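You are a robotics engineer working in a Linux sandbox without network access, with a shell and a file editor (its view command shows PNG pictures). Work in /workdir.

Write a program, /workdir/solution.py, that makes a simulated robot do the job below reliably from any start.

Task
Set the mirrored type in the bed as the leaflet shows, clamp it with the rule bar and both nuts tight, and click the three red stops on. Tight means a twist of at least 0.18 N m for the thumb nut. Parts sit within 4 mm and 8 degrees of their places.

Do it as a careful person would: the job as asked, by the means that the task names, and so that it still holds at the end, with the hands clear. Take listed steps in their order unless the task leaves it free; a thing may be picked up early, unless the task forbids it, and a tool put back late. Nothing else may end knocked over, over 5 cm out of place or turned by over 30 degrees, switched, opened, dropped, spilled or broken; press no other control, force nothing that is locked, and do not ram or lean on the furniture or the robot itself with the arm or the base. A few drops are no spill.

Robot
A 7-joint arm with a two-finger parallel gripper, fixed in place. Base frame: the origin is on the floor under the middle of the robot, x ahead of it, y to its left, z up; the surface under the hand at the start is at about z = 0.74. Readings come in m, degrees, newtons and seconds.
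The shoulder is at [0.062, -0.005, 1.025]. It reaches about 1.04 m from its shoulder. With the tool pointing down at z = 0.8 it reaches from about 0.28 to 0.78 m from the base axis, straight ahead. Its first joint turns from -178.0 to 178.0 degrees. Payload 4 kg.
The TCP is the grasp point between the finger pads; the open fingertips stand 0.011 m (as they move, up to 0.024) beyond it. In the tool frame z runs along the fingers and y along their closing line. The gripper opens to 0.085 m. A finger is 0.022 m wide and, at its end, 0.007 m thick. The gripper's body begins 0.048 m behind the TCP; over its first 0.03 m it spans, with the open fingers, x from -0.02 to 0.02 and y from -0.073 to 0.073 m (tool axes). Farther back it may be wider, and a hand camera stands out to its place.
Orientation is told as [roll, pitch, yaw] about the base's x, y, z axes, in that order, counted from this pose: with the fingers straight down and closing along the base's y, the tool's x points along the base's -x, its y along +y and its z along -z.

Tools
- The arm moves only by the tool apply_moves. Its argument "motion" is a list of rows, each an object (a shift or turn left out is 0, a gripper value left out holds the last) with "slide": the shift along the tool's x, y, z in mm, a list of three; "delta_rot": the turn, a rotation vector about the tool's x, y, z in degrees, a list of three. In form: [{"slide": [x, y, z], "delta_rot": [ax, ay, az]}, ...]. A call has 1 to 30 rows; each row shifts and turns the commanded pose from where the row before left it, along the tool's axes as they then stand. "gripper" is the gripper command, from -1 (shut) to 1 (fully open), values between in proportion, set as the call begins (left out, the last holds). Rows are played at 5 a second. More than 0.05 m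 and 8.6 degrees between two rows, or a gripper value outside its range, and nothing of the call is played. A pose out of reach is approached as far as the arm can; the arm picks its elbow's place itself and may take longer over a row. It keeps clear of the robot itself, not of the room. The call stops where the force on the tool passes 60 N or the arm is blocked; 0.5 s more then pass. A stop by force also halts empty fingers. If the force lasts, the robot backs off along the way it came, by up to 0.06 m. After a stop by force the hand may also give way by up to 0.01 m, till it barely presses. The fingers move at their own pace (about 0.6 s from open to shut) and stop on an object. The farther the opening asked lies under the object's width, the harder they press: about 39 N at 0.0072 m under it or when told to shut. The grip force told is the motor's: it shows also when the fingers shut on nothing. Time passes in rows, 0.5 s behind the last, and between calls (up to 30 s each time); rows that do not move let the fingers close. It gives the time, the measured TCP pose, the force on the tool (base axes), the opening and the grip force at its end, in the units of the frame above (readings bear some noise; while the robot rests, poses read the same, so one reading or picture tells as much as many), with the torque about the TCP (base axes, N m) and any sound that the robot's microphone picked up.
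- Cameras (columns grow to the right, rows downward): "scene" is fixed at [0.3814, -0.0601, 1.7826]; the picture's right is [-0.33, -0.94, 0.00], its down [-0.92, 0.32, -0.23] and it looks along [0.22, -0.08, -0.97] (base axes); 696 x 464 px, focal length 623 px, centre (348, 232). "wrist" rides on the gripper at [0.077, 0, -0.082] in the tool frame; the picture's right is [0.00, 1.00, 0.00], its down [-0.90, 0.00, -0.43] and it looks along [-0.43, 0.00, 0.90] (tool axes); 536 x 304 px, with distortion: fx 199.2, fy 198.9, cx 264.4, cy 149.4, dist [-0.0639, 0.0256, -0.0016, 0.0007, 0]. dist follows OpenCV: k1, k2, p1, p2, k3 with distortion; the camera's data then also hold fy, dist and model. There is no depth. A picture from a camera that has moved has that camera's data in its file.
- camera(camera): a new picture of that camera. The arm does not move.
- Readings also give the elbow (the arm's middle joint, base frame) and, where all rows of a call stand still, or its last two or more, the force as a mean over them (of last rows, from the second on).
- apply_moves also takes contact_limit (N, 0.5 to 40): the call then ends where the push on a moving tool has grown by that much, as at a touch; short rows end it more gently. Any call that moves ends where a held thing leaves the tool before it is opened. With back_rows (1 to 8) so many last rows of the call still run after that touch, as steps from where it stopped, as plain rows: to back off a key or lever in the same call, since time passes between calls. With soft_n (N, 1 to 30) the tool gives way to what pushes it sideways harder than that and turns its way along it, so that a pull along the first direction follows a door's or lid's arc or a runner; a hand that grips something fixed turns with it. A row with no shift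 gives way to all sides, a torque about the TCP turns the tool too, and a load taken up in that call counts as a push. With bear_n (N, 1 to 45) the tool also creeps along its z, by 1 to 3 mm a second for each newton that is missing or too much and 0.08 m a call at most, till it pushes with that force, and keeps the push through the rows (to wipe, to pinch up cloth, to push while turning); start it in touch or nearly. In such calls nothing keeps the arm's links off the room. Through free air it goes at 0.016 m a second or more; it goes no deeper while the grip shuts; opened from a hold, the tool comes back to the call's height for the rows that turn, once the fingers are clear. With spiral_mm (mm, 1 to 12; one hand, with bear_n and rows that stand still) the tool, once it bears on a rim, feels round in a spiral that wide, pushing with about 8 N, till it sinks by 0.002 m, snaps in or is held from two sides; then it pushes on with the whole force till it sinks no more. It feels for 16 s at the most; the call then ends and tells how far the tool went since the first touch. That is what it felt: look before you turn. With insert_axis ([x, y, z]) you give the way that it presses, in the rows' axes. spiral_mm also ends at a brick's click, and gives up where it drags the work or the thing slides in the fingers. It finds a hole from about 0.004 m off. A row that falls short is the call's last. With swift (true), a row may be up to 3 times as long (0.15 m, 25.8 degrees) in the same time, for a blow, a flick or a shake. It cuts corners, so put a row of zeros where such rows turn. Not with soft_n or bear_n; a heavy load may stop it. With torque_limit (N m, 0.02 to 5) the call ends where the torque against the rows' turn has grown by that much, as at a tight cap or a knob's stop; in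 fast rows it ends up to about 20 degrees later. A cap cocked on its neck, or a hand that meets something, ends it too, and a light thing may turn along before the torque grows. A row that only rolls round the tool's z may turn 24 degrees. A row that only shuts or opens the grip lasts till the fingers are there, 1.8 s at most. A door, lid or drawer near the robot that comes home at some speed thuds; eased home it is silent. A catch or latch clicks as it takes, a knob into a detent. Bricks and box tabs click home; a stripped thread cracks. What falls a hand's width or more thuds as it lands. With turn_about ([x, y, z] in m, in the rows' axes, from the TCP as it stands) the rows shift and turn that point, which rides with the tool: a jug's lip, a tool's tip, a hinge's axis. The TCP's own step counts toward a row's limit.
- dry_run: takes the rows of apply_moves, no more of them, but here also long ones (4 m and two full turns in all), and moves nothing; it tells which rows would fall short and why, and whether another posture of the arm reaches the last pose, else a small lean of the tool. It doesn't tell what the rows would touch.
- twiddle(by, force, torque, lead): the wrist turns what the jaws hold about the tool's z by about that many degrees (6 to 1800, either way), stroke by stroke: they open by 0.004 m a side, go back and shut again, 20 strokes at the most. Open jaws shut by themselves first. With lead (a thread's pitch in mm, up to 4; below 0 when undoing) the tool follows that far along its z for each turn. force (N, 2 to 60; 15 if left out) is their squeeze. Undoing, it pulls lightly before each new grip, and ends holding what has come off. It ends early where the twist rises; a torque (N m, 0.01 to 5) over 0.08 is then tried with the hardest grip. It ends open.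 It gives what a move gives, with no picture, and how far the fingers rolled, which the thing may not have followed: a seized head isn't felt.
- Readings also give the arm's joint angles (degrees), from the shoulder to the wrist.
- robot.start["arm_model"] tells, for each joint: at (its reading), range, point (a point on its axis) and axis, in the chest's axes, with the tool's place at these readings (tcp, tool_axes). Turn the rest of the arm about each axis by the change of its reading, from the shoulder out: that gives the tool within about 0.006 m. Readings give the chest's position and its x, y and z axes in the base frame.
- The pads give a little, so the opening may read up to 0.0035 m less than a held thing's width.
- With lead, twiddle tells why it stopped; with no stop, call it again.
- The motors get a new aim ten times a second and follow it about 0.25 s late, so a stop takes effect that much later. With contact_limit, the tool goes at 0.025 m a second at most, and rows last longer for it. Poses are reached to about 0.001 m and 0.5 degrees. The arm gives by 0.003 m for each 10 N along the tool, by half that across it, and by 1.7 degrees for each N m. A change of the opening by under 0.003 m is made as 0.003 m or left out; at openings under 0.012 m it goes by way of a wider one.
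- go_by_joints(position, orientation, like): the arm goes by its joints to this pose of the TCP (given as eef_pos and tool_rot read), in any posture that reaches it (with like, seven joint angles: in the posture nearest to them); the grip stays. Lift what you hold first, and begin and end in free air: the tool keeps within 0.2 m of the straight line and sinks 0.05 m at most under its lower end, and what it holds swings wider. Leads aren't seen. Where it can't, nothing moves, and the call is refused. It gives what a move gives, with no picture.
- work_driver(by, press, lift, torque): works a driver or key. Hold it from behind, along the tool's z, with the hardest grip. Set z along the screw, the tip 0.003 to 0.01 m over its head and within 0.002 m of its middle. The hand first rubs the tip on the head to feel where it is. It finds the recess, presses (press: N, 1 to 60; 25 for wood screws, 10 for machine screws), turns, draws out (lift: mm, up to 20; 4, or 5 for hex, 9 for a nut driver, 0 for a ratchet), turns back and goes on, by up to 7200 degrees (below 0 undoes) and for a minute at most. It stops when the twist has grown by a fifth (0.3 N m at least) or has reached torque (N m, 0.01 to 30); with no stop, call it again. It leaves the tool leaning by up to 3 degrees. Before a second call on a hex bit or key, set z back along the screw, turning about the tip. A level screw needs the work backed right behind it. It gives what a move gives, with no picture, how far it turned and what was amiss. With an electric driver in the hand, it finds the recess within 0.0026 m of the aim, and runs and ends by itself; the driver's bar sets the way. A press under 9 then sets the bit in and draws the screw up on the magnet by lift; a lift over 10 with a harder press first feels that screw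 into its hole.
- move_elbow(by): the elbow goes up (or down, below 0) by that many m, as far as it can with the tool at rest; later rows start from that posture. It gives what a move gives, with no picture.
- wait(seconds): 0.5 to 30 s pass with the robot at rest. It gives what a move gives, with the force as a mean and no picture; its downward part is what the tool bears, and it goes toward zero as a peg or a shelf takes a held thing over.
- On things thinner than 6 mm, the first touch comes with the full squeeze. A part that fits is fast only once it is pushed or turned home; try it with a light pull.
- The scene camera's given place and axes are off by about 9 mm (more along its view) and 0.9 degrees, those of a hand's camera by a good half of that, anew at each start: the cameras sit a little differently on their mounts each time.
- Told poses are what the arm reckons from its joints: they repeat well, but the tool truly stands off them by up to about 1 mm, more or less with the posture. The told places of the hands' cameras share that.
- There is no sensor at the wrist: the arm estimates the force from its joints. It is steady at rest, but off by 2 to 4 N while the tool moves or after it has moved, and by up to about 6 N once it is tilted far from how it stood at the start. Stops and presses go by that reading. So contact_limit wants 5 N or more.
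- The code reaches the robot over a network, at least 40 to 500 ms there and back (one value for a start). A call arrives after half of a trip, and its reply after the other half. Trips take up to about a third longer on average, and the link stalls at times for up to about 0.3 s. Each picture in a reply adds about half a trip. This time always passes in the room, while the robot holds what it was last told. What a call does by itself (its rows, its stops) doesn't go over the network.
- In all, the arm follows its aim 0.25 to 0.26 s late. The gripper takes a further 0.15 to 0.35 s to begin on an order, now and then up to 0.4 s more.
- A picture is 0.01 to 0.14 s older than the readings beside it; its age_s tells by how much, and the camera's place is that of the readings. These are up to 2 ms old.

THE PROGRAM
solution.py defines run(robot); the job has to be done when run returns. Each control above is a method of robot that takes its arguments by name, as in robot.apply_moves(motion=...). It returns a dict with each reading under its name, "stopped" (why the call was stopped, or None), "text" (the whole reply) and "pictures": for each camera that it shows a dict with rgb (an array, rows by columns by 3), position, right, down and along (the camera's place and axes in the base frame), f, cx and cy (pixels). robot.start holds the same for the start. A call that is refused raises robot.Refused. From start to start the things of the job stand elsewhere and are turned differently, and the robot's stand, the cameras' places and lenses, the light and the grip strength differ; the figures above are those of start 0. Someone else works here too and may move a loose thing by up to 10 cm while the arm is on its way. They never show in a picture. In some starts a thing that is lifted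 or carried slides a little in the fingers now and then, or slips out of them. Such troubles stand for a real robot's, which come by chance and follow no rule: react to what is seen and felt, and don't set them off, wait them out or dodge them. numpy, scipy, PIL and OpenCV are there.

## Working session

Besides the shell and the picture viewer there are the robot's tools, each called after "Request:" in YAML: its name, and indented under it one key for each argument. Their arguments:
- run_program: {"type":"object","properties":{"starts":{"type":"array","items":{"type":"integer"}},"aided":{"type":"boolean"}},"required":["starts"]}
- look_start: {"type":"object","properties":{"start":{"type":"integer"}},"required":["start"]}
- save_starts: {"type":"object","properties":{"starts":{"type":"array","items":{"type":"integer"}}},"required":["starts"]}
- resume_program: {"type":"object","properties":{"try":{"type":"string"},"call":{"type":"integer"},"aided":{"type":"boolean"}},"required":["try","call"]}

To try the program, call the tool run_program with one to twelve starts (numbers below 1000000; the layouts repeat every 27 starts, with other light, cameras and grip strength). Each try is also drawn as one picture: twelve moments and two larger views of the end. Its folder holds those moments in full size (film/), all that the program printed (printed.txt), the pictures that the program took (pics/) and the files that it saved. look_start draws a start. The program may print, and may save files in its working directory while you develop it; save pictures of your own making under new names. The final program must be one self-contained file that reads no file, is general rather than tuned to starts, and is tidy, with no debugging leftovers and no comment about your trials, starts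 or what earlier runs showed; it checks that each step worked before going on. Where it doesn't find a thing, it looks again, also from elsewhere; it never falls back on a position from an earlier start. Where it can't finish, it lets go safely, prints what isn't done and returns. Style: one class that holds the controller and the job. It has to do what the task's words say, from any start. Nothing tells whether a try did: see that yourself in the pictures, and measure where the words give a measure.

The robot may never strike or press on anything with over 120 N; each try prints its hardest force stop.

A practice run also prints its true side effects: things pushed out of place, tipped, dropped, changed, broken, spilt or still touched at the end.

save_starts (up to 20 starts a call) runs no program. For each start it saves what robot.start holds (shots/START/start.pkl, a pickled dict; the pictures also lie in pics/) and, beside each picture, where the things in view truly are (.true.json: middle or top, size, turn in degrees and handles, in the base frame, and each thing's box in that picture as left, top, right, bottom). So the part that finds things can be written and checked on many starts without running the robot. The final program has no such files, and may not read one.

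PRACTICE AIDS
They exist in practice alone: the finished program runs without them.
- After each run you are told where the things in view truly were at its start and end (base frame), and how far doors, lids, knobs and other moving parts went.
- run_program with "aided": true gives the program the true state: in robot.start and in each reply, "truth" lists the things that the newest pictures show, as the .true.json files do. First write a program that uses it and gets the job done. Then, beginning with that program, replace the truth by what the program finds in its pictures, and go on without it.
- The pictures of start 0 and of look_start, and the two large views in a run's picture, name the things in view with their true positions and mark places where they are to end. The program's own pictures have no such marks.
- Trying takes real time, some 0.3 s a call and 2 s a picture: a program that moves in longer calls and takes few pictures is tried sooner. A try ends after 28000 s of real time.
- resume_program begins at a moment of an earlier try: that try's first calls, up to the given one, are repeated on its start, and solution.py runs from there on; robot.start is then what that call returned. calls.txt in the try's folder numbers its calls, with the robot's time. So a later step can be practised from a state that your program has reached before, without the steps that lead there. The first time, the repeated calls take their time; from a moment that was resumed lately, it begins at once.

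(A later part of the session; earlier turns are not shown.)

View /workdir/dev/a.png

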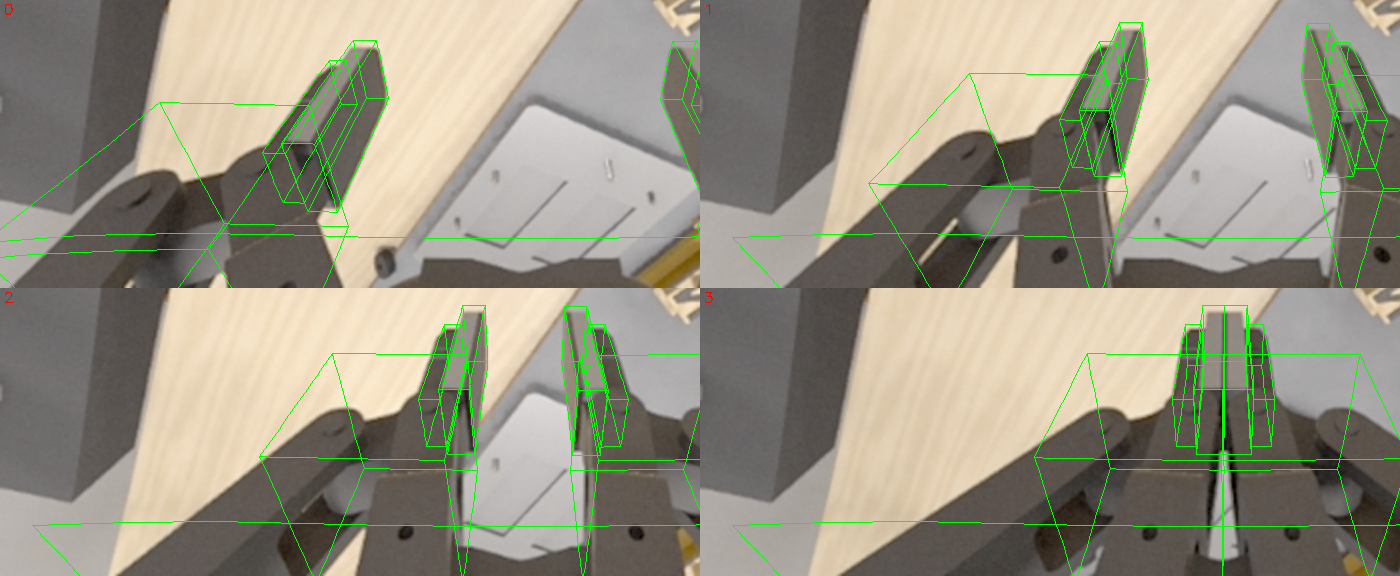

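```bash
cd /workdir; ls; ls dev dev/src; cat dev/build.py; cat dev/src/a_shapes.py
```

```text
dev
pics
runs
shots
solution.py
start0
dev:
__pycache__
a.png
b.png
ba.py
bedx.pkl
build.py
ex.py
fitbed.py
fitbed2.py
fitblk.py
fitmat.py
fitrest.py
geo.py
glyph.py
glyph2.py
job.py
m0.png
m12.png
m2.py
m6.png
mont.py
mount.py
sheet.py
src
t1.py
tab.py
tab2.py
tile.py

dev/src:
a_shapes.py
b_vision.py
c_arm.py
d_see.py
import glob
open('/workdir/dev/job.py','w').write(''.join(open(f).read() for f in sorted(glob.glob('/workdir/dev/src/*.py'))).rstrip()+'\n')
"""Sets mirrored type in its bed, clamps it with the rule bar and two nuts, and clicks three stops on.

Things are found by fitting their edges to pictures of the hand camera, which is first calibrated
on the bed. Lengths are in mm, angles in degrees, and poses are 4 x 4 matrices in the base frame.
"""
import itertools
from types import SimpleNamespace as Record

import cv2
import numpy as np
from numpy.lib.stride_tricks import sliding_window_view
from scipy.ndimage import gaussian_filter1d
from scipy.spatial.transform import Rotation

X, Y, Z = np.eye(3)


# ------------------------------------------------------------------------------------------ poses

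def frame(rotation=np.eye(3), place=(0, 0, 0)):
    rotation, place = np.asarray(rotation, float), np.asarray(place, float)
    pose = np.zeros(np.broadcast_shapes(rotation.shape[:-2], place.shape[:-1]) + (4, 4))
    pose[..., :3, :3], pose[..., :3, 3], pose[..., 3, 3] = rotation, place, 1
    return pose


def shift(x=0.0, y=0.0, z=0.0):
    return frame(place=np.stack(np.broadcast_arrays(x, y, z), -1))


def turn(axis, angle):
    vector = np.radians(np.asarray(angle, float))[..., None] * axis
    return frame(Rotation.from_rotvec(vector.reshape(-1, 3)).as_matrix().reshape(vector.shape + (3,)))


def inverse(pose):
    back = np.swapaxes(pose[..., :3, :3], -1, -2)
    return frame(back, -(back @ pose[..., :3, 3:])[..., 0])


def carried(pose, points):
    return points @ np.swapaxes(pose[..., :3, :3], -1, -2) + pose[..., None, :3, 3]


def step_of(pose):
    """The pose as a shift and a rotation vector."""
    return np.r_[pose[:3, 3], Rotation.from_matrix(pose[:3, :3]).as_rotvec(degrees=True)]


def pose_of(step):
    return frame(Rotation.from_rotvec(step[3:], degrees=True).as_matrix(), step[:3])


def between(start, end, share):
    """Goes the given share of the way along a straight line, turning evenly."""
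    return start @ pose_of(step_of(inverse(start) @ end) * share)


def lean(direction):
    return np.degrees(np.arccos(np.clip(direction[..., 2], -1, 1)))


def bearing(direction):
    return np.degrees(np.arctan2(direction[..., 1], direction[..., 0]))


def wrapped(angle):
    return (angle + 180) % 360 - 180


def grid(*axes):
    return [values.ravel() for values in np.meshgrid(*axes, indexing="ij")]


DOWN = turn(Y, 180)


# ----------------------------------------------------------------------------------------- shapes
# A shape has edges, to be seen, and boxes, to be kept clear of. An edge is a table row: a point,
# its direction, the normals of its two faces, the rule that says when it shows, whether it is
# brighter (1) or darker (-1) outside, and whether it is a mark that tells the thing or its way round.

AT, ALONG, FACE, WALL, RULE, SIGN, MARK = slice(0, 3), slice(3, 6), slice(6, 9), slice(9, 12), 12, 13, 14
EITHER, BOTH, OUTLINE, BRINK = range(4)


def arc(a, b, first, last, count, x=0.0):
    angle = np.radians(np.linspace(first, last, count))
    return np.c_[x + a * np.cos(angle), b * np.sin(angle)]


def circle(radius, count=36):
    return arc(radius, radius, 0, 360, count + 1)[:-1]


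def oblong(length, width, corner=0.0):
    middles = np.array([[1, 1], [-1, 1], [-1, -1], [1, -1]]) * [length / 2 - corner, width / 2 - corner]
    return np.vstack([middle + arc(corner, corner, 90 * k, 90 * k + 90, 7 if corner else 1)
                      for k, middle in enumerate(middles)])


def mirrored(half):
    return np.vstack([half, np.array(half)[::-1] * [-1, 1]])


def rim(outline, z, rule, spacing, sign=0, face=1, wall=1, mark=0):
    """Edges round a level outline that runs anticlockwise."""
    outline = np.asarray(outline, float)
    sides = np.roll(outline, -1, 0) - outline
    lengths = np.linalg.norm(sides, axis=1)
    ends = np.cumsum(lengths)
    count = max(round(ends[-1] / spacing), 6)
    way = (np.arange(count) + 0.5) * ends[-1] / count
    side = np.searchsorted(ends, way)
    along = sides[side] / lengths[side, None]
    edges = np.zeros((count, 15))
    edges[:, AT] = np.c_[outline[side] + along * (way - ends[side] + lengths[side])[:, None], np.full(count, z)]
    edges[:, ALONG], edges[:, FACE] = np.c_[along, np.zeros(count)], face * Z
    edges[:, WALL] = wall * np.cross(edges[:, ALONG], Z)
    edges[:, RULE:] = rule, sign, mark
    return edges


def seams(outline, low, high, rule, count, mark=0):
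    """Upright edges at the corners of an outline."""
    sides = np.c_[np.roll(outline, -1, 0) - outline, np.zeros(len(outline))]
    walls = np.cross(sides / np.linalg.norm(sides, axis=1)[:, None], Z)
    heights = low + (high - low) * (np.arange(count) + 0.5) / count
    return np.array([[*corner, z, *Z, *walls[k - 1], *walls[k], rule, 0, mark]
                     for k, corner in enumerate(outline) for z in heights])


def post(radius, height, spacing, mark=0):
    """Edges of a round post that stands on something."""
    return np.vstack([rim(circle(radius), height, EITHER, spacing, mark=mark),
                      rim(circle(radius), 0, BOTH, spacing, mark=mark),
                      seams(circle(radius), 0, height, OUTLINE, round(height / spacing), mark)])


def placed(edges, x, y):
    return edges + np.r_[x, y, np.zeros(13)]


def box(length, width, low, high, x=0.0, y=0.0):
    return [[x - length / 2, y - width / 2, low], [x + length / 2, y + width / 2, high]]


def corners(boxes):
    picks = np.array(list(itertools.product((0, 1), repeat=3)))
    return boxes[:, picks, np.arange(3)].reshape(-1, 3)


def shape(kind, edges, boxes, **more):
    boxes = np.array(boxes, float)
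    points = corners(boxes)
    return Record(kind=kind, edges=np.vstack(edges), boxes=boxes, corners=points,
                  middle=(points.min(0) + points.max(0)) / 2, **more)


def block_shape(width, strokes, two_way):
    foot, body = oblong(width, 42), oblong(width, 32)
    ledge, groove = rim(foot, 6, EITHER, 3), rim(body, 6, BOTH, 3)
    edges = [rim(body, 21, EITHER, 3), seams(body, 6, 21, EITHER, 5), seams(foot, 0, 6, EITHER, 2),
             rim(foot, 0, EITHER, 3, face=-1), ledge[abs(ledge[:, 1]) > 16], groove[abs(groove[:, 3]) > 0.5]]
    for stroke in strokes:
        edges += [rim(stroke, 23, BRINK, 2, sign=1, mark=1), rim(stroke, 21, BOTH, 2, sign=1, mark=1)]
    return shape("block", edges, [box(width, 42, 0, 6), box(width, 32, 6, 21)], width=width, two_way=two_way)


# Each block's width, its face as seen from above, and whether it looks the same after a half turn.
HALF_N = np.array([(-11, -13.3), (-6.2, -13.3), (6.8, 6.5), (6.8, -13.3), (11, -13.3)])
BLOCKS = {
    "N": block_shape(25.8, [np.vstack([HALF_N, -HALF_N])], True),
    "I": block_shape(12.8, [mirrored([(4.6, -13.3), (4.6, -10.9), (2.2, -10.9), (2.2, 10.9), (4.6, 10.9),
                                      (4.6, 13.3)])], True),
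    "G": block_shape(24.0, [np.vstack([arc(10.1, 13.4, -180, 151, 23), arc(5.7, 8.9, 133, -155, 16),
                                       [(-0.3, -3.4), (-0.3, 0.9), (-10.1, 0.9)]])], False),
    "H": block_shape(25.0, [mirrored([(6.2, -2.2), (6.2, -13.3), (10.6, -13.3), (10.6, 13.3), (6.2, 13.3),
                                      (6.2, 2.2)])], True),
    "T": block_shape(21.8, [mirrored([(2.3, -13.4), (2.3, 8.9), (9.2, 8.9), (9.2, 13.4)])], False),
    "star": block_shape(15.9, [np.roll(circle(1, 10), 1, 1)[::-1] * ([[2.7], [6.3]] * 5)], False),
    "O": block_shape(27.0, [arc(11.7, 13.4, 0, 345, 24), arc(7.2, 8.9, 345, 0, 24)], True),
    "W": block_shape(34.0, [np.vstack([[(0, 2.2)], mirrored([(4.2, -13.3), (8.2, -13.3), (15, 13.3), (10.9, 13.3),
                                                             (6.1, -6), (1, 13.3)])])], False),
    "L": block_shape(19.0, [[(-7.7, -13.4), (7.7, -13.4), (7.7, 13.4), (3.2, 13.4), (3.2, -9), (-7.7, -9)]], False),
    "moon": block_shape(13.9, [np.vstack([arc(10.4, 10.8, -90, 90, 13, -5), arc(4.8, 7.7, 90, -90, 9, -5)])], False),
}

# The forme as the leaflet shows it, in the bed's frame: each row is set from the +x end of its pocket.
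ROWS = {36: ("N", "I", "G", "H", "T"), -36: ("star", "O", "W", "L", "moon")}
POCKET, POCKET_DEPTH = (112.0, 42.6), 4.0
STUDS, STUD_HEIGHT = ((92, 0), (-92, 0)), 18.0
PINS, PIN_HEIGHT = ((-78, 55), (-36, -72), (36, -72)), 8.5
BED_THICKNESS, BOARD_THICKNESS, BAR_SEAT, BAR_THICKNESS, NUT_HEIGHT, STOP_HEIGHT = 12.0, 9.0, 2.0, 5.0, 10.6, 20.5

BED = shape(
    "bed",
    [rim(oblong(230, 170, 8), 0, EITHER, 6, sign=-1)]
    + [rim(oblong(*POCKET) + (0, y), z, BOTH, 5, sign=sign, wall=-1)
       for y in ROWS for z, sign in ((0, 1), (-POCKET_DEPTH, -1))]
    + [placed(post(3, STUD_HEIGHT - 1, 3), *stud) for stud in STUDS]
    + [placed(post(2.9, PIN_HEIGHT, 2, mark=1), *pin) for pin in PINS],
    [box(230, 170, -BED_THICKNESS, 0)] + [box(6, 6, 0, STUD_HEIGHT, *stud) for stud in STUDS]
    + [box(6, 6, 0, PIN_HEIGHT, *pin) for pin in PINS])
BOARD = shape(
    "board", [rim(oblong(270, 640), 0, EITHER, 10, sign=1)],
    [box(270, 640, -BOARD_THICKNESS, 0)] + [box(46, 9, 0, 8, 108, y) for y in (-50, 50)])
LEAFLET = shape("leaflet", [rim(oblong(297, 420) + (148.5, 0), 0, EITHER, 10, sign=-1)], [box(297, 420, -8, 0, 148.5)])
LEAFLET_LEAN = 60
BAR = shape(
    "bar",
    [rim(oblong(214, 38, 8), BAR_THICKNESS, EITHER, 4), rim(oblong(214, 38, 8), 0, BOTH, 8),
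     rim(oblong(100, 5), 17, EITHER, 4, mark=1), rim(oblong(100, 5), BAR_THICKNESS, BOTH, 8),
     seams(oblong(100, 5), BAR_THICKNESS, 17, EITHER, 3)]
    + [placed(rim(circle(3.3), BAR_THICKNESS, BRINK, 1.5, wall=0, mark=1), *stud) for stud in STUDS],
    [box(214, 38, 0, BAR_THICKNESS), box(100, 5, BAR_THICKNESS, 17)], two_way=True)
NUT = shape(
    "nut",
    [rim(circle(12.5), NUT_HEIGHT, EITHER, 2), rim(circle(12.5), 0, EITHER, 2, face=-1),
     seams(circle(12.5), 0, NUT_HEIGHT, OUTLINE, 5), rim(circle(3), NUT_HEIGHT, BRINK, 1.5, sign=1, wall=0, mark=1)],
    [box(25, 25, 0, NUT_HEIGHT)])
STOP = shape(
    "stop",
    [rim(circle(6.9), STOP_HEIGHT, EITHER, 1.5), rim(circle(6.9), 0, EITHER, 1.5, face=-1),
     seams(circle(6.9), 0, STOP_HEIGHT, OUTLINE, 12)],
    [box(14, 14, 0, STOP_HEIGHT)])


# ------------------------------------------------------------------------------------------- hand

FULL_OPENING = 85.0
MOUNT = frame(Rotation.from_matrix([[0, -0.9026, -0.4305], [1, 0, 0], [0, -0.4305, 0.9026]]).as_matrix(),
              (76.7, 0, -82.1))


def fingertip(opening):
    """How far the fingertips stand beyond the TCP; they swing on links."""
    return np.sqrt(57.5 ** 2 - (opening / 2 - 5.7) ** 2) - 33.3


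def hand_boxes(opening):
    """Boxes in the tool frame: the two pads first, then the rest of the fingers, the hand and the wrist."""
    tip, half = fingertip(opening), opening / 2
    finger = [(22, 0, 7, tip - 38, tip), (16, 7, 12, tip - 38, tip - 6), (39, 0, 31, tip - 64, tip - 36)]
    boxes = [box(width, outer - inner, low, high, y=side * (half + (inner + outer) / 2))
             for width, inner, outer, low, high in finger for side in (1, -1)]
    return np.array(boxes + [box(42, 2 * max(half + 31, 66), -100, -52), box(76, 80, -145, -68),
                             box(24, 44, -140, -85, -50), box(94, 94, -350, -140), box(50, 96, -185, -135, 60),
                             box(40, 32, -125, -64, 78), box(30, 20, -130, -85, 50)])


def solids(pose, boxes):
    """Boxes as the poses of their middles and their half sizes."""
    return pose[..., None, :, :] @ frame(place=boxes.mean(1)), (boxes[:, 1] - boxes[:, 0]) / 2


def gaps(first, second):
    """The least gap between each of the first solids and all of the second, by separating axes."""
    (a, a_half), (b, b_half) = first, second
    relative = inverse(a)[..., None, :, :] @ b
    axes, offset = relative[..., :3, :3], relative[..., :3, 3]
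    size, a_half = abs(axes), a_half[:, None]
    gap = np.maximum((abs(offset) - a_half - (size * b_half[:, None]).sum(-1)).max(-1),
                     (abs((axes * offset[..., None]).sum(-2)) - b_half - (size * a_half[..., None]).sum(-2)).max(-1))
    for i, j in itertools.product(range(3), repeat=2):
        i1, i2, j1, j2 = (i + 1) % 3, (i + 2) % 3, (j + 1) % 3, (j + 2) % 3
        across = (abs(offset[..., i2] * axes[..., i1, j] - offset[..., i1] * axes[..., i2, j])
                  - a_half[..., i1] * size[..., i2, j] - a_half[..., i2] * size[..., i1, j]
                  - b_half[:, j1] * size[..., i, j2] - b_half[:, j2] * size[..., i, j1])
        sine = np.sqrt(np.maximum(1 - size[..., i, j] ** 2, 0))
        gap = np.where(sine > 0.05, np.maximum(gap, across / np.maximum(sine, 0.05)), gap)
    return gap.min(-1)
```

```bash
cd /workdir; cat dev/src/b_vision.py dev/src/c_arm.py
```

```text
# --------------------------------------------------------------------------------------- pictures
# A view is a picture with the lens's data and the pose and opening of the hand that took it.

def pixels(view, points):
    """Where points of the camera's frame show in the picture."""
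    k1, k2, p1, p2 = view.dist[:4]
    depth = np.maximum(points[..., 2], 1e-3)
    x, y = points[..., 0] / depth, points[..., 1] / depth
    r2 = np.minimum(x * x + y * y, 4)
    radial = 1 + k1 * r2 + k2 * r2 * r2
    return np.stack([x * radial + 2 * p1 * x * y + p2 * (r2 + 2 * x * x),
                     y * radial + 2 * p2 * x * y + p1 * (r2 + 2 * y * y)], -1) * view.focal + view.centre


def sampled(image, at, how=cv2.INTER_LINEAR):
    return cv2.remap(image, np.clip(at, -1e4, 1e4).astype(np.float32), None, how, borderMode=cv2.BORDER_REPLICATE)


def inside(view, at, margin=3):
    return ((at > margin) & (at < np.array(view.rgb.shape[1::-1]) - 1 - margin)).all(-1)


def hidden(points, eye, boxes):
    """Whether boxes stand between points and an eye."""
    ray = (eye[..., None, :] - points)[..., None, :]
    ray = np.where(abs(ray) < 1e-6, 1e-6, ray)
    one, other = (boxes[:, 0] + 0.2 - points[:, None]) / ray, (boxes[:, 1] - 0.2 - points[:, None]) / ray
    return (np.maximum(np.minimum(one, other).max(-1), 0) < np.minimum(np.maximum(one, other).min(-1), 1)).any(-1)


def showing(form, eye):
    """Which edges of a shape show from an eye, or from each of several, given in the shape's frame."""
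    edges = form.edges
    face, wall = [eye @ edges[:, side].T > (edges[:, side] * edges[:, AT]).sum(1) for side in (FACE, WALL)]
    shows = np.choose(edges[:, RULE].astype(int), [face | wall, face & wall, face ^ wall, face & ~wall])
    return shows & ~hidden(edges[:, AT], eye, form.boxes) if form.kind in ("block", "bar") else shows


def nearest_edges(view, at, normal, sign, reach):
    """Looks along each normal for a step in colour; gives its offset in pixels and its contrast."""
    offsets = np.arange(-reach - 2, reach + 2.01, 0.5)
    line = at[:, None] + offsets[:, None] * normal[:, None]
    across = normal[:, None, ::-1] * (1, -1)
    profile = sum(sampled(view.rgb, line + k * across, cv2.INTER_CUBIC) for k in (-1, 0, 1)) / 3
    slope = 2 * gaussian_filter1d(profile, 1.2, axis=1, order=1)
    size = np.sqrt((slope ** 2).mean(2))
    strength = np.where(slope[..., :2].sum(2) * sign[:, None] < 0, 0, size / (profile.mean(2) + 40))
    peak = (size > np.roll(size, 1, 1)) & (size >= np.roll(size, -1, 1)) & (abs(offsets) <= reach)
    best = 1 + (peak * np.sqrt(strength) * np.exp(-0.5 * (offsets / reach) ** 2))[:, 1:-1].argmax(1)
    rows = np.arange(len(at))
    before, top, after = (size[rows, best + k] for k in (-1, 0, 1))
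    fine = 0.25 * (before - after) / np.minimum(before - 2 * top + after, -1e-6)
    return offsets[best] + np.clip(fine, -0.5, 0.5), (peak * strength)[rows, best]


def edge_maps(patch, known):
    """How well a patch has an edge across each of 16 directions: first of any sign, then brighter ahead."""
    smooth = cv2.GaussianBlur(patch, (0, 0), 0.8)
    rows, columns = (cv2.Sobel(smooth, cv2.CV_32F, *order) / 8 for order in ((0, 1), (1, 0)))
    strongest = (rows ** 2 + columns ** 2).argmax(2)[..., None]
    row, column = (np.take_along_axis(slope, strongest, 2)[..., 0] for slope in (rows, columns))
    contrast = np.hypot(row, column) / (smooth.mean(2) + 40)
    weight = known * contrast ** 2 / (contrast ** 2 + 0.04 ** 2)
    cosine = np.cos(np.arctan2(column, row) - np.arange(16, dtype=np.float32)[:, None, None] * np.float32(np.pi / 8))
    maps = np.concatenate([cosine ** 4 - 0.375, 1.2 * (np.maximum(cosine, 0) ** 4 - 0.19 - 0.2 * (cosine < 0))])
    return np.array([cv2.GaussianBlur(layer * weight, (0, 0), 1.2)[::2, ::2] for layer in maps])


class Typesetter:
    """The controller and the job. A step that can't be done raises RuntimeError."""

    def __init__(self, robot):
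        self.robot = robot
        model = robot.start["arm_model"]
        joints = 1000 * np.array(model["point"])
        self.shoulder = 1000 * np.array(robot.start["chest position"]) + (*joints[0, :2], joints[1, 2])
        self.links = np.linalg.norm(np.diff([*joints[1::2], 1000 * np.array(model["tcp"])], axis=0), axis=1)
        self.limits = np.array(model["range"])
        self.mount = MOUNT
        self.table = 740.0
        self.bed, self.board, self.leaflet = (Record(form=form, pose=None) for form in (BED, BOARD, LEAFLET))
        forms = [*BLOCKS.items(), ("rule bar", BAR), ("first nut", NUT), ("second nut", NUT),
                 ("first stop", STOP), ("second stop", STOP), ("third stop", STOP)]
        self.parts = [Record(name=name, form=form, pose=None, last_seen=None, done=False) for name, form in forms]
        self.held = self.grip = None
        self.note(robot.start)

    # ---------------------------------------------------------------------------------------- arm

    def note(self, reply):
        """Keeps a reply's readings; tells whether the call ran to its end."""
        self.reply = reply
        self.tool = frame(Rotation.from_euler("xyz", reply["tool_rot"], degrees=True).as_matrix(),
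                          1000 * np.array(reply["eef_pos"])) @ DOWN
        self.joints = np.array(reply["joint angles"])
        self.opening = 1000 * reply["grip_width"]
        self.force = np.array(reply["ft_force"])
        return not reply["stopped"]

    def postures(self, tools):
        """The easiest joint angles for each tool pose, and their strain: infinite if there are none."""
        upper, fore, hand = self.links
        swivel = np.radians([0, 15, -15, 30, -30, 45, -45, 60, -60])[:, None, None]
        line = tools[:, :3, 3] - hand * tools[:, :3, 2] - self.shoulder
        span = np.linalg.norm(line, axis=1, keepdims=True)
        line, spare, span = line / span, upper + fore - span[:, 0], np.minimum(span, upper + fore - 1)
        side = np.cross(line, Z) / np.hypot(line[:, :1], line[:, 1:2])
        ahead = (span ** 2 + upper ** 2 - fore ** 2) / (2 * span)
        elbow = ahead * line + np.sqrt(np.maximum(upper ** 2 - ahead ** 2, 0)) * (
            np.cos(swivel) * np.cross(side, line) + np.sin(swivel) * side)
        q1, q2 = bearing(elbow), lean(elbow / upper)
        arm = (turn(Z, q1) @ turn(Y, q2))[..., :3, :3]
        forearm = ((span * line - elbow)[..., None, :] @ arm)[..., 0, :] / fore
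        q3, q4 = -bearing(forearm), lean(forearm)
        arm = arm @ (turn(Z, -q3) @ turn(Y, q4))[..., :3, :3]
        wrist = np.swapaxes(arm, -1, -2) @ (tools @ turn(Z, 180))[:, :3, :3]
        q5, q6, q7 = -bearing(wrist[..., 2]), lean(wrist[..., 2]), -bearing(wrist[..., 2, :] * (-1, 1, 0))
        joints = wrapped(np.concatenate([np.stack([q1, q2, q3, q4, q5 + flip, q6 * way, q7 + flip], -1)
                                         for flip, way in ((0, 1), (180, -1))]))
        room = np.minimum(joints - self.limits[:, 0], self.limits[:, 1] - joints)[..., [0, 1, 2, 4, 5, 6]].min(-1)
        strain = ((np.tile(swivel[..., 0], (2, 1)) / 0.8) ** 2 + (joints[..., 4] / 130) ** 2 + np.exp(-room / 12)
                  + 2 * np.exp(-abs(joints[..., 5]) / 12) + 2 * np.exp(-np.maximum(spare, 0) / 12))
        strain[(room < 5) | (spare < 8) | (joints[..., 3] > self.limits[3, 1] - 5)] = np.inf
        best = strain.argmin(0), np.arange(len(tools))
        return joints[best], strain[best]

    def tool_at(self, joints):
        pose = frame(place=self.shoulder)
        for k, (link, way) in enumerate(zip(self.links, (1, -1, -1))):
            pose = pose @ turn(Z, way * joints[..., 2 * k]) @ turn(Y, joints[..., 2 * k + 1]) @ shift(z=link)
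        return pose @ turn(Z, 180 - joints[..., 6])

    def rows(self, poses, pace):
        """Rows that lead from the tool's pose through the given ones, at most so many mm each."""
        rows, here = [], self.tool
        for pose in poses:
            step = step_of(inverse(here) @ pose)
            count = int(max(np.linalg.norm(step[:3]) / pace, np.linalg.norm(step[3:]) / min(8, pace))) + 1
            for k in range(count):
                row = step_of(inverse(pose_of(step * k / count)) @ pose_of(step * (k + 1) / count))
                rows.append({"slide": row[:3].tolist(), "delta_rot": row[3:].tolist()})
            here = pose
        return rows

    def play(self, rows, **options):
        return all(self.note(self.robot.apply_moves(motion=rows[k:k + 30], **options)) for k in range(0, len(rows), 30))

    def move(self, pose, pace=15, **options):
        return self.play(self.rows([pose], pace) + [{}], **options)

    def trim(self, pose, near=0.4, tries=3):
        """Takes up what the joints' friction has left of a move through free air."""
        for _ in range(tries):
            if np.linalg.norm(pose[:3, 3] - self.tool[:3, 3]) < near:
                return
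            self.move(frame(self.tool[:3, :3], pose[:3, 3]))

    def set_opening(self, opening):
        self.play([{}], gripper=float(np.clip(2 * opening / FULL_OPENING - 1, -1, 1)))

    # ---------------------------------------------------------------------------------- clearance

    def things(self, but=()):
        return [thing for thing in (self.bed, self.board, self.leaflet, *self.parts)
                if thing.pose is not None and thing is not self.held and not any(thing is other for other in but)]

    def clearance(self, poses, boxes, things):
        """The gaps that boxes, at each of the poses, leave to the table and to the given things."""
        gap = carried(poses, corners(boxes))[..., 2].reshape(len(poses), len(boxes), 8).min(2) - self.table
        moving, half = solids(poses, boxes)
        extent = (abs(moving[..., :3, :3]) * half[:, None]).sum(-1)
        for thing in things:
            points = carried(thing.pose, thing.form.corners)
            near = ((moving[..., :3, 3] + extent > points.min(0) - 25)
                    & (moving[..., :3, 3] - extent < points.max(0) + 25)).all(-1)
            if near.any():
                first = moving[near], np.broadcast_to(half, extent.shape)[near]
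                gap[near] = np.minimum(gap[near], gaps(first, solids(thing.pose, thing.form.boxes)))
        return gap

    def raised(self, tool, spare=0.0):
        """The pose, or one straight above it, where the hand and its load pass over all that lies about."""
        points = corners(hand_boxes(self.opening))
        if self.held:
            points = np.vstack([points, carried(self.grip, self.held.form.corners)])
        return shift(z=max(self.table + 56 + spare - carried(tool, points)[:, 2].min(), 0)) @ tool

    def passes_leaflet(self, poses):
        things = [self.leaflet] if self.leaflet.pose is not None else []
        poses = np.array([between(a, b, share) for a, b in zip(poses, poses[1:]) for share in (0.33, 0.67, 1)])
        gap = self.clearance(poses, hand_boxes(self.opening), things).min()
        return min(gap, self.clearance(poses @ self.grip, self.held.form.boxes, things).min() if self.held else gap) > 5

    def route(self, goal, posture):
        """Poses that lead over everything to the goal, turning the way that the wrist allows."""
        start, end = self.raised(self.tool), self.raised(goal)
        span = max(abs(posture - self.joints).max() / 20, np.linalg.norm(end[:3, 3] - start[:3, 3]) / 80)
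        shares = np.linspace(0, 1, int(span) + 3)[1:-1, None]
        turns = self.tool_at(self.joints + shares * (posture - self.joints))
        if np.linalg.norm(step_of(inverse(start) @ end)[3:]) < 100 and abs(posture - self.joints)[6] < 150:
            turns = np.array([between(start, end, share) for share in shares[:, 0]])
        for detour in (0, 30, 60, 100, 150):
            places = start[:3, 3] + shares * (end - start)[:3, 3]
            places += detour * np.minimum(5 * shares * (1 - shares), 1) * (-1, 0, 0.5)
            poses = [start, *map(self.raised, frame(turns[:, :3, :3], places)), end, goal]
            if self.passes_leaflet(poses):
                return poses
        return None

    def reaches(self, poses):
        steps = [step_of(inverse(a) @ b) for a, b in zip([self.tool, *poses], poses)]
        try:
            reply = self.robot.dry_run(motion=[{"slide": s[:3].tolist(), "delta_rot": s[3:].tolist()} for s in steps])
        except self.robot.Refused:
            return False
        return "would fall short" not in reply

    def go_by_joints(self, goal):
        """Changes the arm's posture, well above the work, on the way to a pose over the goal."""
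        for spare, back in ((60, 0), (100, 40), (150, 100), (220, 160)):
            start, end = (self.raised(shift(-back * (pose[0, 3] > 550)) @ pose, spare) for pose in (self.tool, goal))
            (posture,), (strain,) = self.postures(end[None])
            swing = self.tool_at(self.joints + np.linspace(0, 1, 12)[:, None] * (posture - self.joints))
            swing = frame(place=np.linspace(1, 0, 12)[:, None] * (start - swing[0])[:3, 3]) @ swing
            if strain < np.inf and self.passes_leaflet(swing) and all(
                    self.raised(pose, 20)[2, 3] == pose[2, 3] for pose in swing):
                self.play(self.rows([self.raised(self.tool), start], 25))
                angles = Rotation.from_matrix((end @ DOWN)[:3, :3]).as_euler("xyz", degrees=True)
                try:
                    return self.note(self.robot.go_by_joints(position=(end[:3, 3] / 1000).tolist(),
                                                             orientation=angles.tolist(), like=posture.tolist()))
                except self.robot.Refused:
                    continue
        return False

    def travel(self, goal, then=()):
        """Goes through free air to the goal, in a posture from which the further poses are in reach."""
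        (posture,), (strain,) = self.postures(goal[None])
        if strain == np.inf:
            return False
        for by_joints in (False, True):
            if by_joints and not self.go_by_joints(goal):
                return False
            poses = self.route(goal, posture)
            if poses and self.reaches([*poses, *then]):
                eased = between(goal, poses[-3], min(8 / (np.linalg.norm((goal - poses[-3])[:3, 3]) + 1e-6), 0.3))
                poses = [*poses[:-2], eased, goal] if np.allclose(poses[-2], goal) else poses
                if not self.play(self.rows(poses, 22 if self.held else 40) + [{}]):
                    return False
                if abs(self.joints[2]) > 25 and abs(posture[2]) < 5:
                    self.note(self.robot.move_elbow(by=0.3))
                self.trim(goal, 1.5)
                return np.linalg.norm((goal - self.tool)[:3, 3]) < 4
        return False
```

```bash
cd /workdir; cat dev/src/d_see.py; cat dev/ex.py; cat dev/sheet.py; cat solution.py
```

```text
    # ------------------------------------------------------------------------------------- seeing

    def picture(self):
        data = self.robot.camera(camera="wrist")["pictures"]["wrist"]
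        axes = Rotation.from_matrix(np.transpose([data["right"], data["down"], data["along"]])).as_matrix()
        return Record(rgb=data["rgb"].astype(np.float32), tool=frame(axes @ MOUNT[:3, :3].T, self.tool[:3, 3]),
                      opening=self.opening, focal=np.array([data["f"], data.get("fy", data["f"])]),
                      centre=np.array([data["cx"], data["cy"]]), dist=data.get("dist", np.zeros(5)))

    def look_at(self, point, distance, heading, slant=20):
        """Takes a picture of a point, as nearly as the arm can from that distance, heading and slant."""
        turns, slants, scales = grid(np.arange(-180, 180, 15), np.arange(0, 61, 10), (1, 1.25, 1.6, 2.1))
        aim = turn(Z, heading + turns) @ turn(Y, 180 - slants) @ turn(Z, 90) @ shift(z=-distance * scales)
        tools = frame(place=point) @ aim @ turn(X, -8) @ inverse(MOUNT)
        cost = abs(turns) / 30 + abs(slants - slant) / 15 + 4 * (scales - 1) + self.postures(tools)[1]
        order = [k for k in np.argsort(cost)[:150] if cost[k] < np.inf]
        if order:
            clear = self.clearance(tools[order], hand_boxes(self.opening), self.things()).min(1) > 15
            for tool in [tool for tool in tools[order][clear] if self.raised(tool, -8)[2, 3] == tool[2, 3]][:3]:
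                if self.travel(tool):
                    return [self.picture()]
        return []

    def in_sight(self, view, points, margin=3):
        """Where points of the base frame show in a view, and whether they are in it and clear of the hand."""
        at = pixels(view, carried(inverse(view.tool @ self.mount), points))
        fingers = hand_boxes(view.opening)[:8] + np.array([-1, 1])[:, None] * (1, 0, 1)
        seen = inside(view, at, margin)
        seen[seen] = ~hidden(carried(inverse(view.tool), points[seen]), self.mount[:3, 3], fingers)
        return at, seen

    def match(self, form, pose, view, reach, screens=()):
        """Pairs a shape's edges that show in a view with the steps in colour next to them."""
        camera = view.tool @ self.mount
        edges = form.edges[showing(form, (inverse(pose) @ camera)[:3, 3])]
        points = carried(pose, edges[:, AT])
        at, seen = self.in_sight(view, points)
        for thing in screens:
            back = inverse(thing.pose)
            seen &= ~hidden(carried(back, points), (back @ camera)[:3, 3], thing.form.boxes)
        edges, at = edges[seen], at[seen]
        along = pixels(view, carried(inverse(camera) @ pose, edges[:, AT] + 0.1 * edges[:, ALONG])) - at
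        normal = along[:, ::-1] * (-1, 1) / (np.linalg.norm(along, axis=1, keepdims=True) + 1e-9)
        offset, contrast = nearest_edges(view, at, normal, edges[:, SIGN], reach) if len(at) else np.zeros((2, 0))
        return Record(view=view, edges=edges, normal=normal, found=at + offset[:, None] * normal, offset=offset,
                      weight=contrast ** 2 / (contrast ** 2 + 0.03 ** 2))

    def adjust(self, pose, matches, prior, give, scale, with_mount=False):
        """Moves a pose, and on request the camera's mount, so that matched edges fall on their steps."""
        stiffness = np.diag(1 / np.square([*give, 5, 5, 5, 0.6, 0.6, 0.6]))
        for _ in range(4):
            normal = stiffness.copy()
            pull = stiffness @ np.r_[step_of(inverse(prior) @ pose), step_of(inverse(MOUNT) @ self.mount)]
            for m in matches:
                seen_as = inverse(m.view.tool @ self.mount) @ pose
                points = carried(seen_as, m.edges[:, AT])
                miss = ((pixels(m.view, points) - m.found) * m.normal).sum(1)
                slope = np.c_[m.normal, -(m.normal * points[:, :2]).sum(1) / points[:, 2]]
                slope *= m.view.focal[0] / points[:, 2:]
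                own = slope @ seen_as[:3, :3]
                rates = np.c_[own, np.radians(np.cross(m.edges[:, AT], own)),
                              -slope * with_mount, -np.radians(np.cross(points, slope)) * with_mount]
                weight = m.weight / (1 + (miss / scale) ** 2)
                normal += rates.T @ (rates * weight[:, None])
                pull += rates.T @ (weight * miss)
            step = -np.linalg.solve(normal, pull)
            pose = pose @ pose_of(step[:6])
            if with_mount:
                self.mount = self.mount @ pose_of(step[6:])
        return pose

    def judge(self, form, pose, views, screens=()):
        """The shares of a shape's plain edges and of its marks that the views bear out."""
        matches = [self.match(form, pose, view, 2, screens) for view in views]
        hits = np.concatenate([m.weight * np.exp(-0.5 * (m.offset / 0.8) ** 2) for m in matches])
        marks = np.concatenate([m.edges[:, MARK] for m in matches]) > 0
        return Record(form=form, pose=pose, count=len(hits), share=hits.sum() / (len(hits) + 10),
                      mark_count=marks.sum(), mark_share=hits[marks].sum() / (marks.sum() + 5))

    def fit(self, form, pose, views, give=(5, 5, 5, 15, 15, 15), reaches=(4, 3, 2, 1.5), screens=()):
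        """Refines a pose; give tells how far it may be off along and about the shape's own axes."""
        prior = pose
        for reach in reaches:
            matches = [self.match(form, pose, view, reach, screens) for view in views]
            pose = self.adjust(pose, matches, prior, give, reach / 3)
        return self.judge(form, pose, views, screens)

    def from_above(self, view, middle, half, size):
        """A view laid onto the level plane through a point; rows run along x and columns along y."""
        x, y = np.meshgrid(*[middle[k] + size * np.arange(-half[k], half[k] + 1) for k in (0, 1)], indexing="ij")
        points = np.dstack([x, y, np.full(x.shape, middle[2])])
        at = pixels(view, carried(inverse(view.tool @ self.mount), points))
        coarse = self.in_sight(view, points[::4, ::4].reshape(-1, 3))[1].reshape(x[::4, ::4].shape)
        known = cv2.erode(coarse.astype(np.uint8), np.ones((3, 3), np.uint8))
        return sampled(view.rgb, at), cv2.resize(known, x.shape[::-1], interpolation=cv2.INTER_NEAREST)

    def search(self, guesses, views, middle, span, size):
        """Slides each guess, a shape with poses, over a level window; gives each pose's best score and place."""
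        steps = np.ceil(np.array(span) / size).astype(int)
        border = int(max(np.linalg.norm(carried(poses, form.corners) - middle, axis=-1).max()
                         for form, poses in guesses) * 1.4 / size) + 2
        totals = [np.zeros((len(poses), *(2 * steps + 1)), np.float32) for _, poses in guesses]
        counts = [np.zeros(len(poses)) for _, poses in guesses]
        for view in views:
            maps = edge_maps(*self.from_above(view, middle, 2 * (steps + border), size / 2))
            windows = sliding_window_view(maps, 2 * steps + 1, axis=(1, 2))
            eye = (view.tool @ self.mount)[:3, 3]
            for (form, poses), total, count in zip(guesses, totals, counts):
                shows = showing(form, carried(inverse(poses), eye[None])[:, 0])
                rays = [carried(poses, form.edges[:, AT] + k * form.edges[:, ALONG]) - eye for k in (0, 0.1)]
                at, ahead = [(eye - middle + ray * (middle[2] - eye[2]) / ray[..., 2:])[..., :2] for ray in rays]
                layer = np.round((bearing(ahead - at) - np.where(form.edges[:, SIGN] < 0, -90, 90)) / 22.5) % 16
                layer = (layer + 16 * abs(form.edges[:, SIGN])).astype(int)
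                cell = np.clip(np.round(at / size).astype(int) + border, 0, 2 * border)
                for k, shown in enumerate(shows):
                    total[k] += windows[layer[k, shown], cell[k, shown, 0], cell[k, shown, 1]].sum(0)
                count += shows.sum(1)
        results = []
        for (form, poses), total, count in zip(guesses, totals, counts):
            flat = total.reshape(len(poses), -1)
            offset = (np.transpose(np.unravel_index(flat.argmax(1), total.shape[1:])) - steps) * size
            results.append((flat.max(1) / np.sqrt(count + 20), shift(*offset.T) @ poses))
        return results

    def best_place(self, form, poses, views, middle, span, size):
        (scores, poses), = self.search([(form, poses)], views, np.array(middle, float), span, size)
        return poses[scores.argmax()]

import numpy as np, os, sys, pickle
from scipy.spatial.transform import Rotation as Rot
R0=np.diag([-1.,1,-1])
def RR(r,p,y): return Rot.from_euler('xyz',[r,p,y],degrees=True).as_matrix()@R0
def eul(R): return Rot.from_matrix(R@R0).as_euler('xyz',degrees=True)
class C:
    def __init__(s,robot):
        s.r=robot; s.take(robot.start); s.shots=[]
    def take(s,o):
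        s.last=o; s.p=np.array(o['eef_pos']); s.R=RR(*o['tool_rot']); return o
    def show(s,tag=''):
        o=s.last; print(tag,o['time_s'],o['eef_pos'],o['tool_rot'],o['stopped'],o['joint angles'],o['ft_force'],o['grip_width'],o['grip_force'])
    def go(s,p,R,step=0.04,**k):
        p=np.array(p,float)
        rv=Rot.from_matrix(s.R.T@R).as_rotvec()
        n=int(max(1,np.ceil(np.linalg.norm(p-s.p)/step),np.ceil(np.degrees(np.linalg.norm(rv))/8)))
        rows=[];Rc=s.R
        for i in range(n):
            rows.append({'slide':list(Rc.T@(p-s.p)/n*1000),'delta_rot':list(np.degrees(rv)/n)})
            Rc=Rc@Rot.from_rotvec(rv/n).as_matrix()
        for i in range(0,n,30):
            o=s.r.apply_moves(motion=rows[i:i+30],**k)
            if o['stopped']: break
        return s.take(o)
    def still(s,n=1,**k): return s.take(s.r.apply_moves(motion=[{}]*n,**k))
    def shot(s,cam='wrist'):
        o=s.r.camera(camera=cam); d=dict(o['pictures'][cam]); d.update(p=s.p,R=s.R,grip=s.last['grip_width'],q=s.last['joint angles'],truth=o.get('truth'),cam=cam); s.shots.append(d); return d
    def save(s): pickle.dump(s.shots,open('shots.pkl','wb'))
import sys,cv2,numpy as np,pickle
def sheet(ims,out,cols,sc=1,labels=None):
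    L=[]
    for k,im in enumerate(ims):
        im=np.ascontiguousarray(im[:,:,::-1]) if im.ndim==3 else cv2.cvtColor(im,cv2.COLOR_GRAY2BGR)
        if sc!=1: im=cv2.resize(im,None,fx=sc,fy=sc,interpolation=cv2.INTER_CUBIC if sc>1 else cv2.INTER_AREA)
        cv2.putText(im,str(labels[k] if labels is not None else k),(3,14),0,0.5,(0,0,255),1); L.append(im)
    H=max(i.shape[0] for i in L);W=max(i.shape[1] for i in L)
    M=np.zeros((H*-(-len(L)//cols),W*cols,3),np.uint8)
    for k,i in enumerate(L): M[k//cols*H:k//cols*H+i.shape[0],k%cols*W:k%cols*W+i.shape[1]]=i
    cv2.imwrite(out,M)
if __name__=='__main__':
    S=pickle.load(open(sys.argv[1],'rb')); idx=eval(sys.argv[4]); idx=list(idx)
    sheet([S[i]['rgb'] for i in idx],'/workdir/dev/a.png',int(sys.argv[2]),float(sys.argv[3]),idx)
import sys; sys.path.insert(0,'/workdir/dev')
from ex import *
def run(robot):
    c=C(robot); rng=np.random.default_rng(0)
    def err(p,R): return np.r_[(p-c.p)*1000,np.degrees(Rot.from_matrix(R@c.R.T).as_rotvec())]
    def step(e,pad=0,**k):
        c.take(robot.apply_moves(motion=[{'slide':list(c.R.T@e[:3]),'delta_rot':list(c.R.T@e[3:])}]+[{}]*pad,**k))
    for t in range(4):
        p=np.array([rng.uniform(.45,.68),rng.uniform(-.2,.3),.83]); yaw=rng.uniform(90,270); R=RR(0,0,yaw)
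        az=np.degrees(np.arctan2(p[1],p[0]-.06))
        c.take(robot.go_by_joints(position=list(p+[0,0,.05]),orientation=[0,0,yaw],like=[az,40,0,80,0,60,yaw-az-180]))
        c.go(p,R,step=.01); print('arrive',err(p,R).round(2))
        for i in range(5):
            step(err(p,R)*(1 if t<2 else .6),pad=1); print('  trim',err(p,R).round(2),c.last['ft_force'])
        for i in range(4):
            p=p-[0,0,.002]; step(np.array([0,0,-2.,0,0,0]),pad=1); print('  down',err(p,R).round(2),c.last['ft_force'])
    p=np.array([.553,.125,.80]); R=RR(0,0,180)
    c.go(c.p+[0,0,.03],c.R); c.go(p+[0,0,.05],R,gripper=-1); c.go(p,R); c.still(2); c.show('above')
    o=c.go(p-[0,0,.03],R,step=.001,contact_limit=5); c.show('touch'); print(o['text'])
    c.still(2); c.show('still')
    for i in range(3): step(np.array([0,0,-1.,0,0,0]),pad=1); c.show('press')
    for i in range(3): step(np.array([0,0,2.,0,0,0]),pad=1); c.show('up')
    o=c.take(robot.apply_moves(motion=[{}]*10,bear_n=10)); c.show('bear'); print(o['text'])
    c.still(2); c.show('still')
    for i in range(2): step(np.array([0,0,5.,0,0,0]),pad=1); c.show('up')
    o=c.go(c.p-[0,0,.03],R,step=.005,contact_limit=5); c.show('touch fast')
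    step(np.array([0,0,30.,0,0,0]),pad=1); c.show('up')
```

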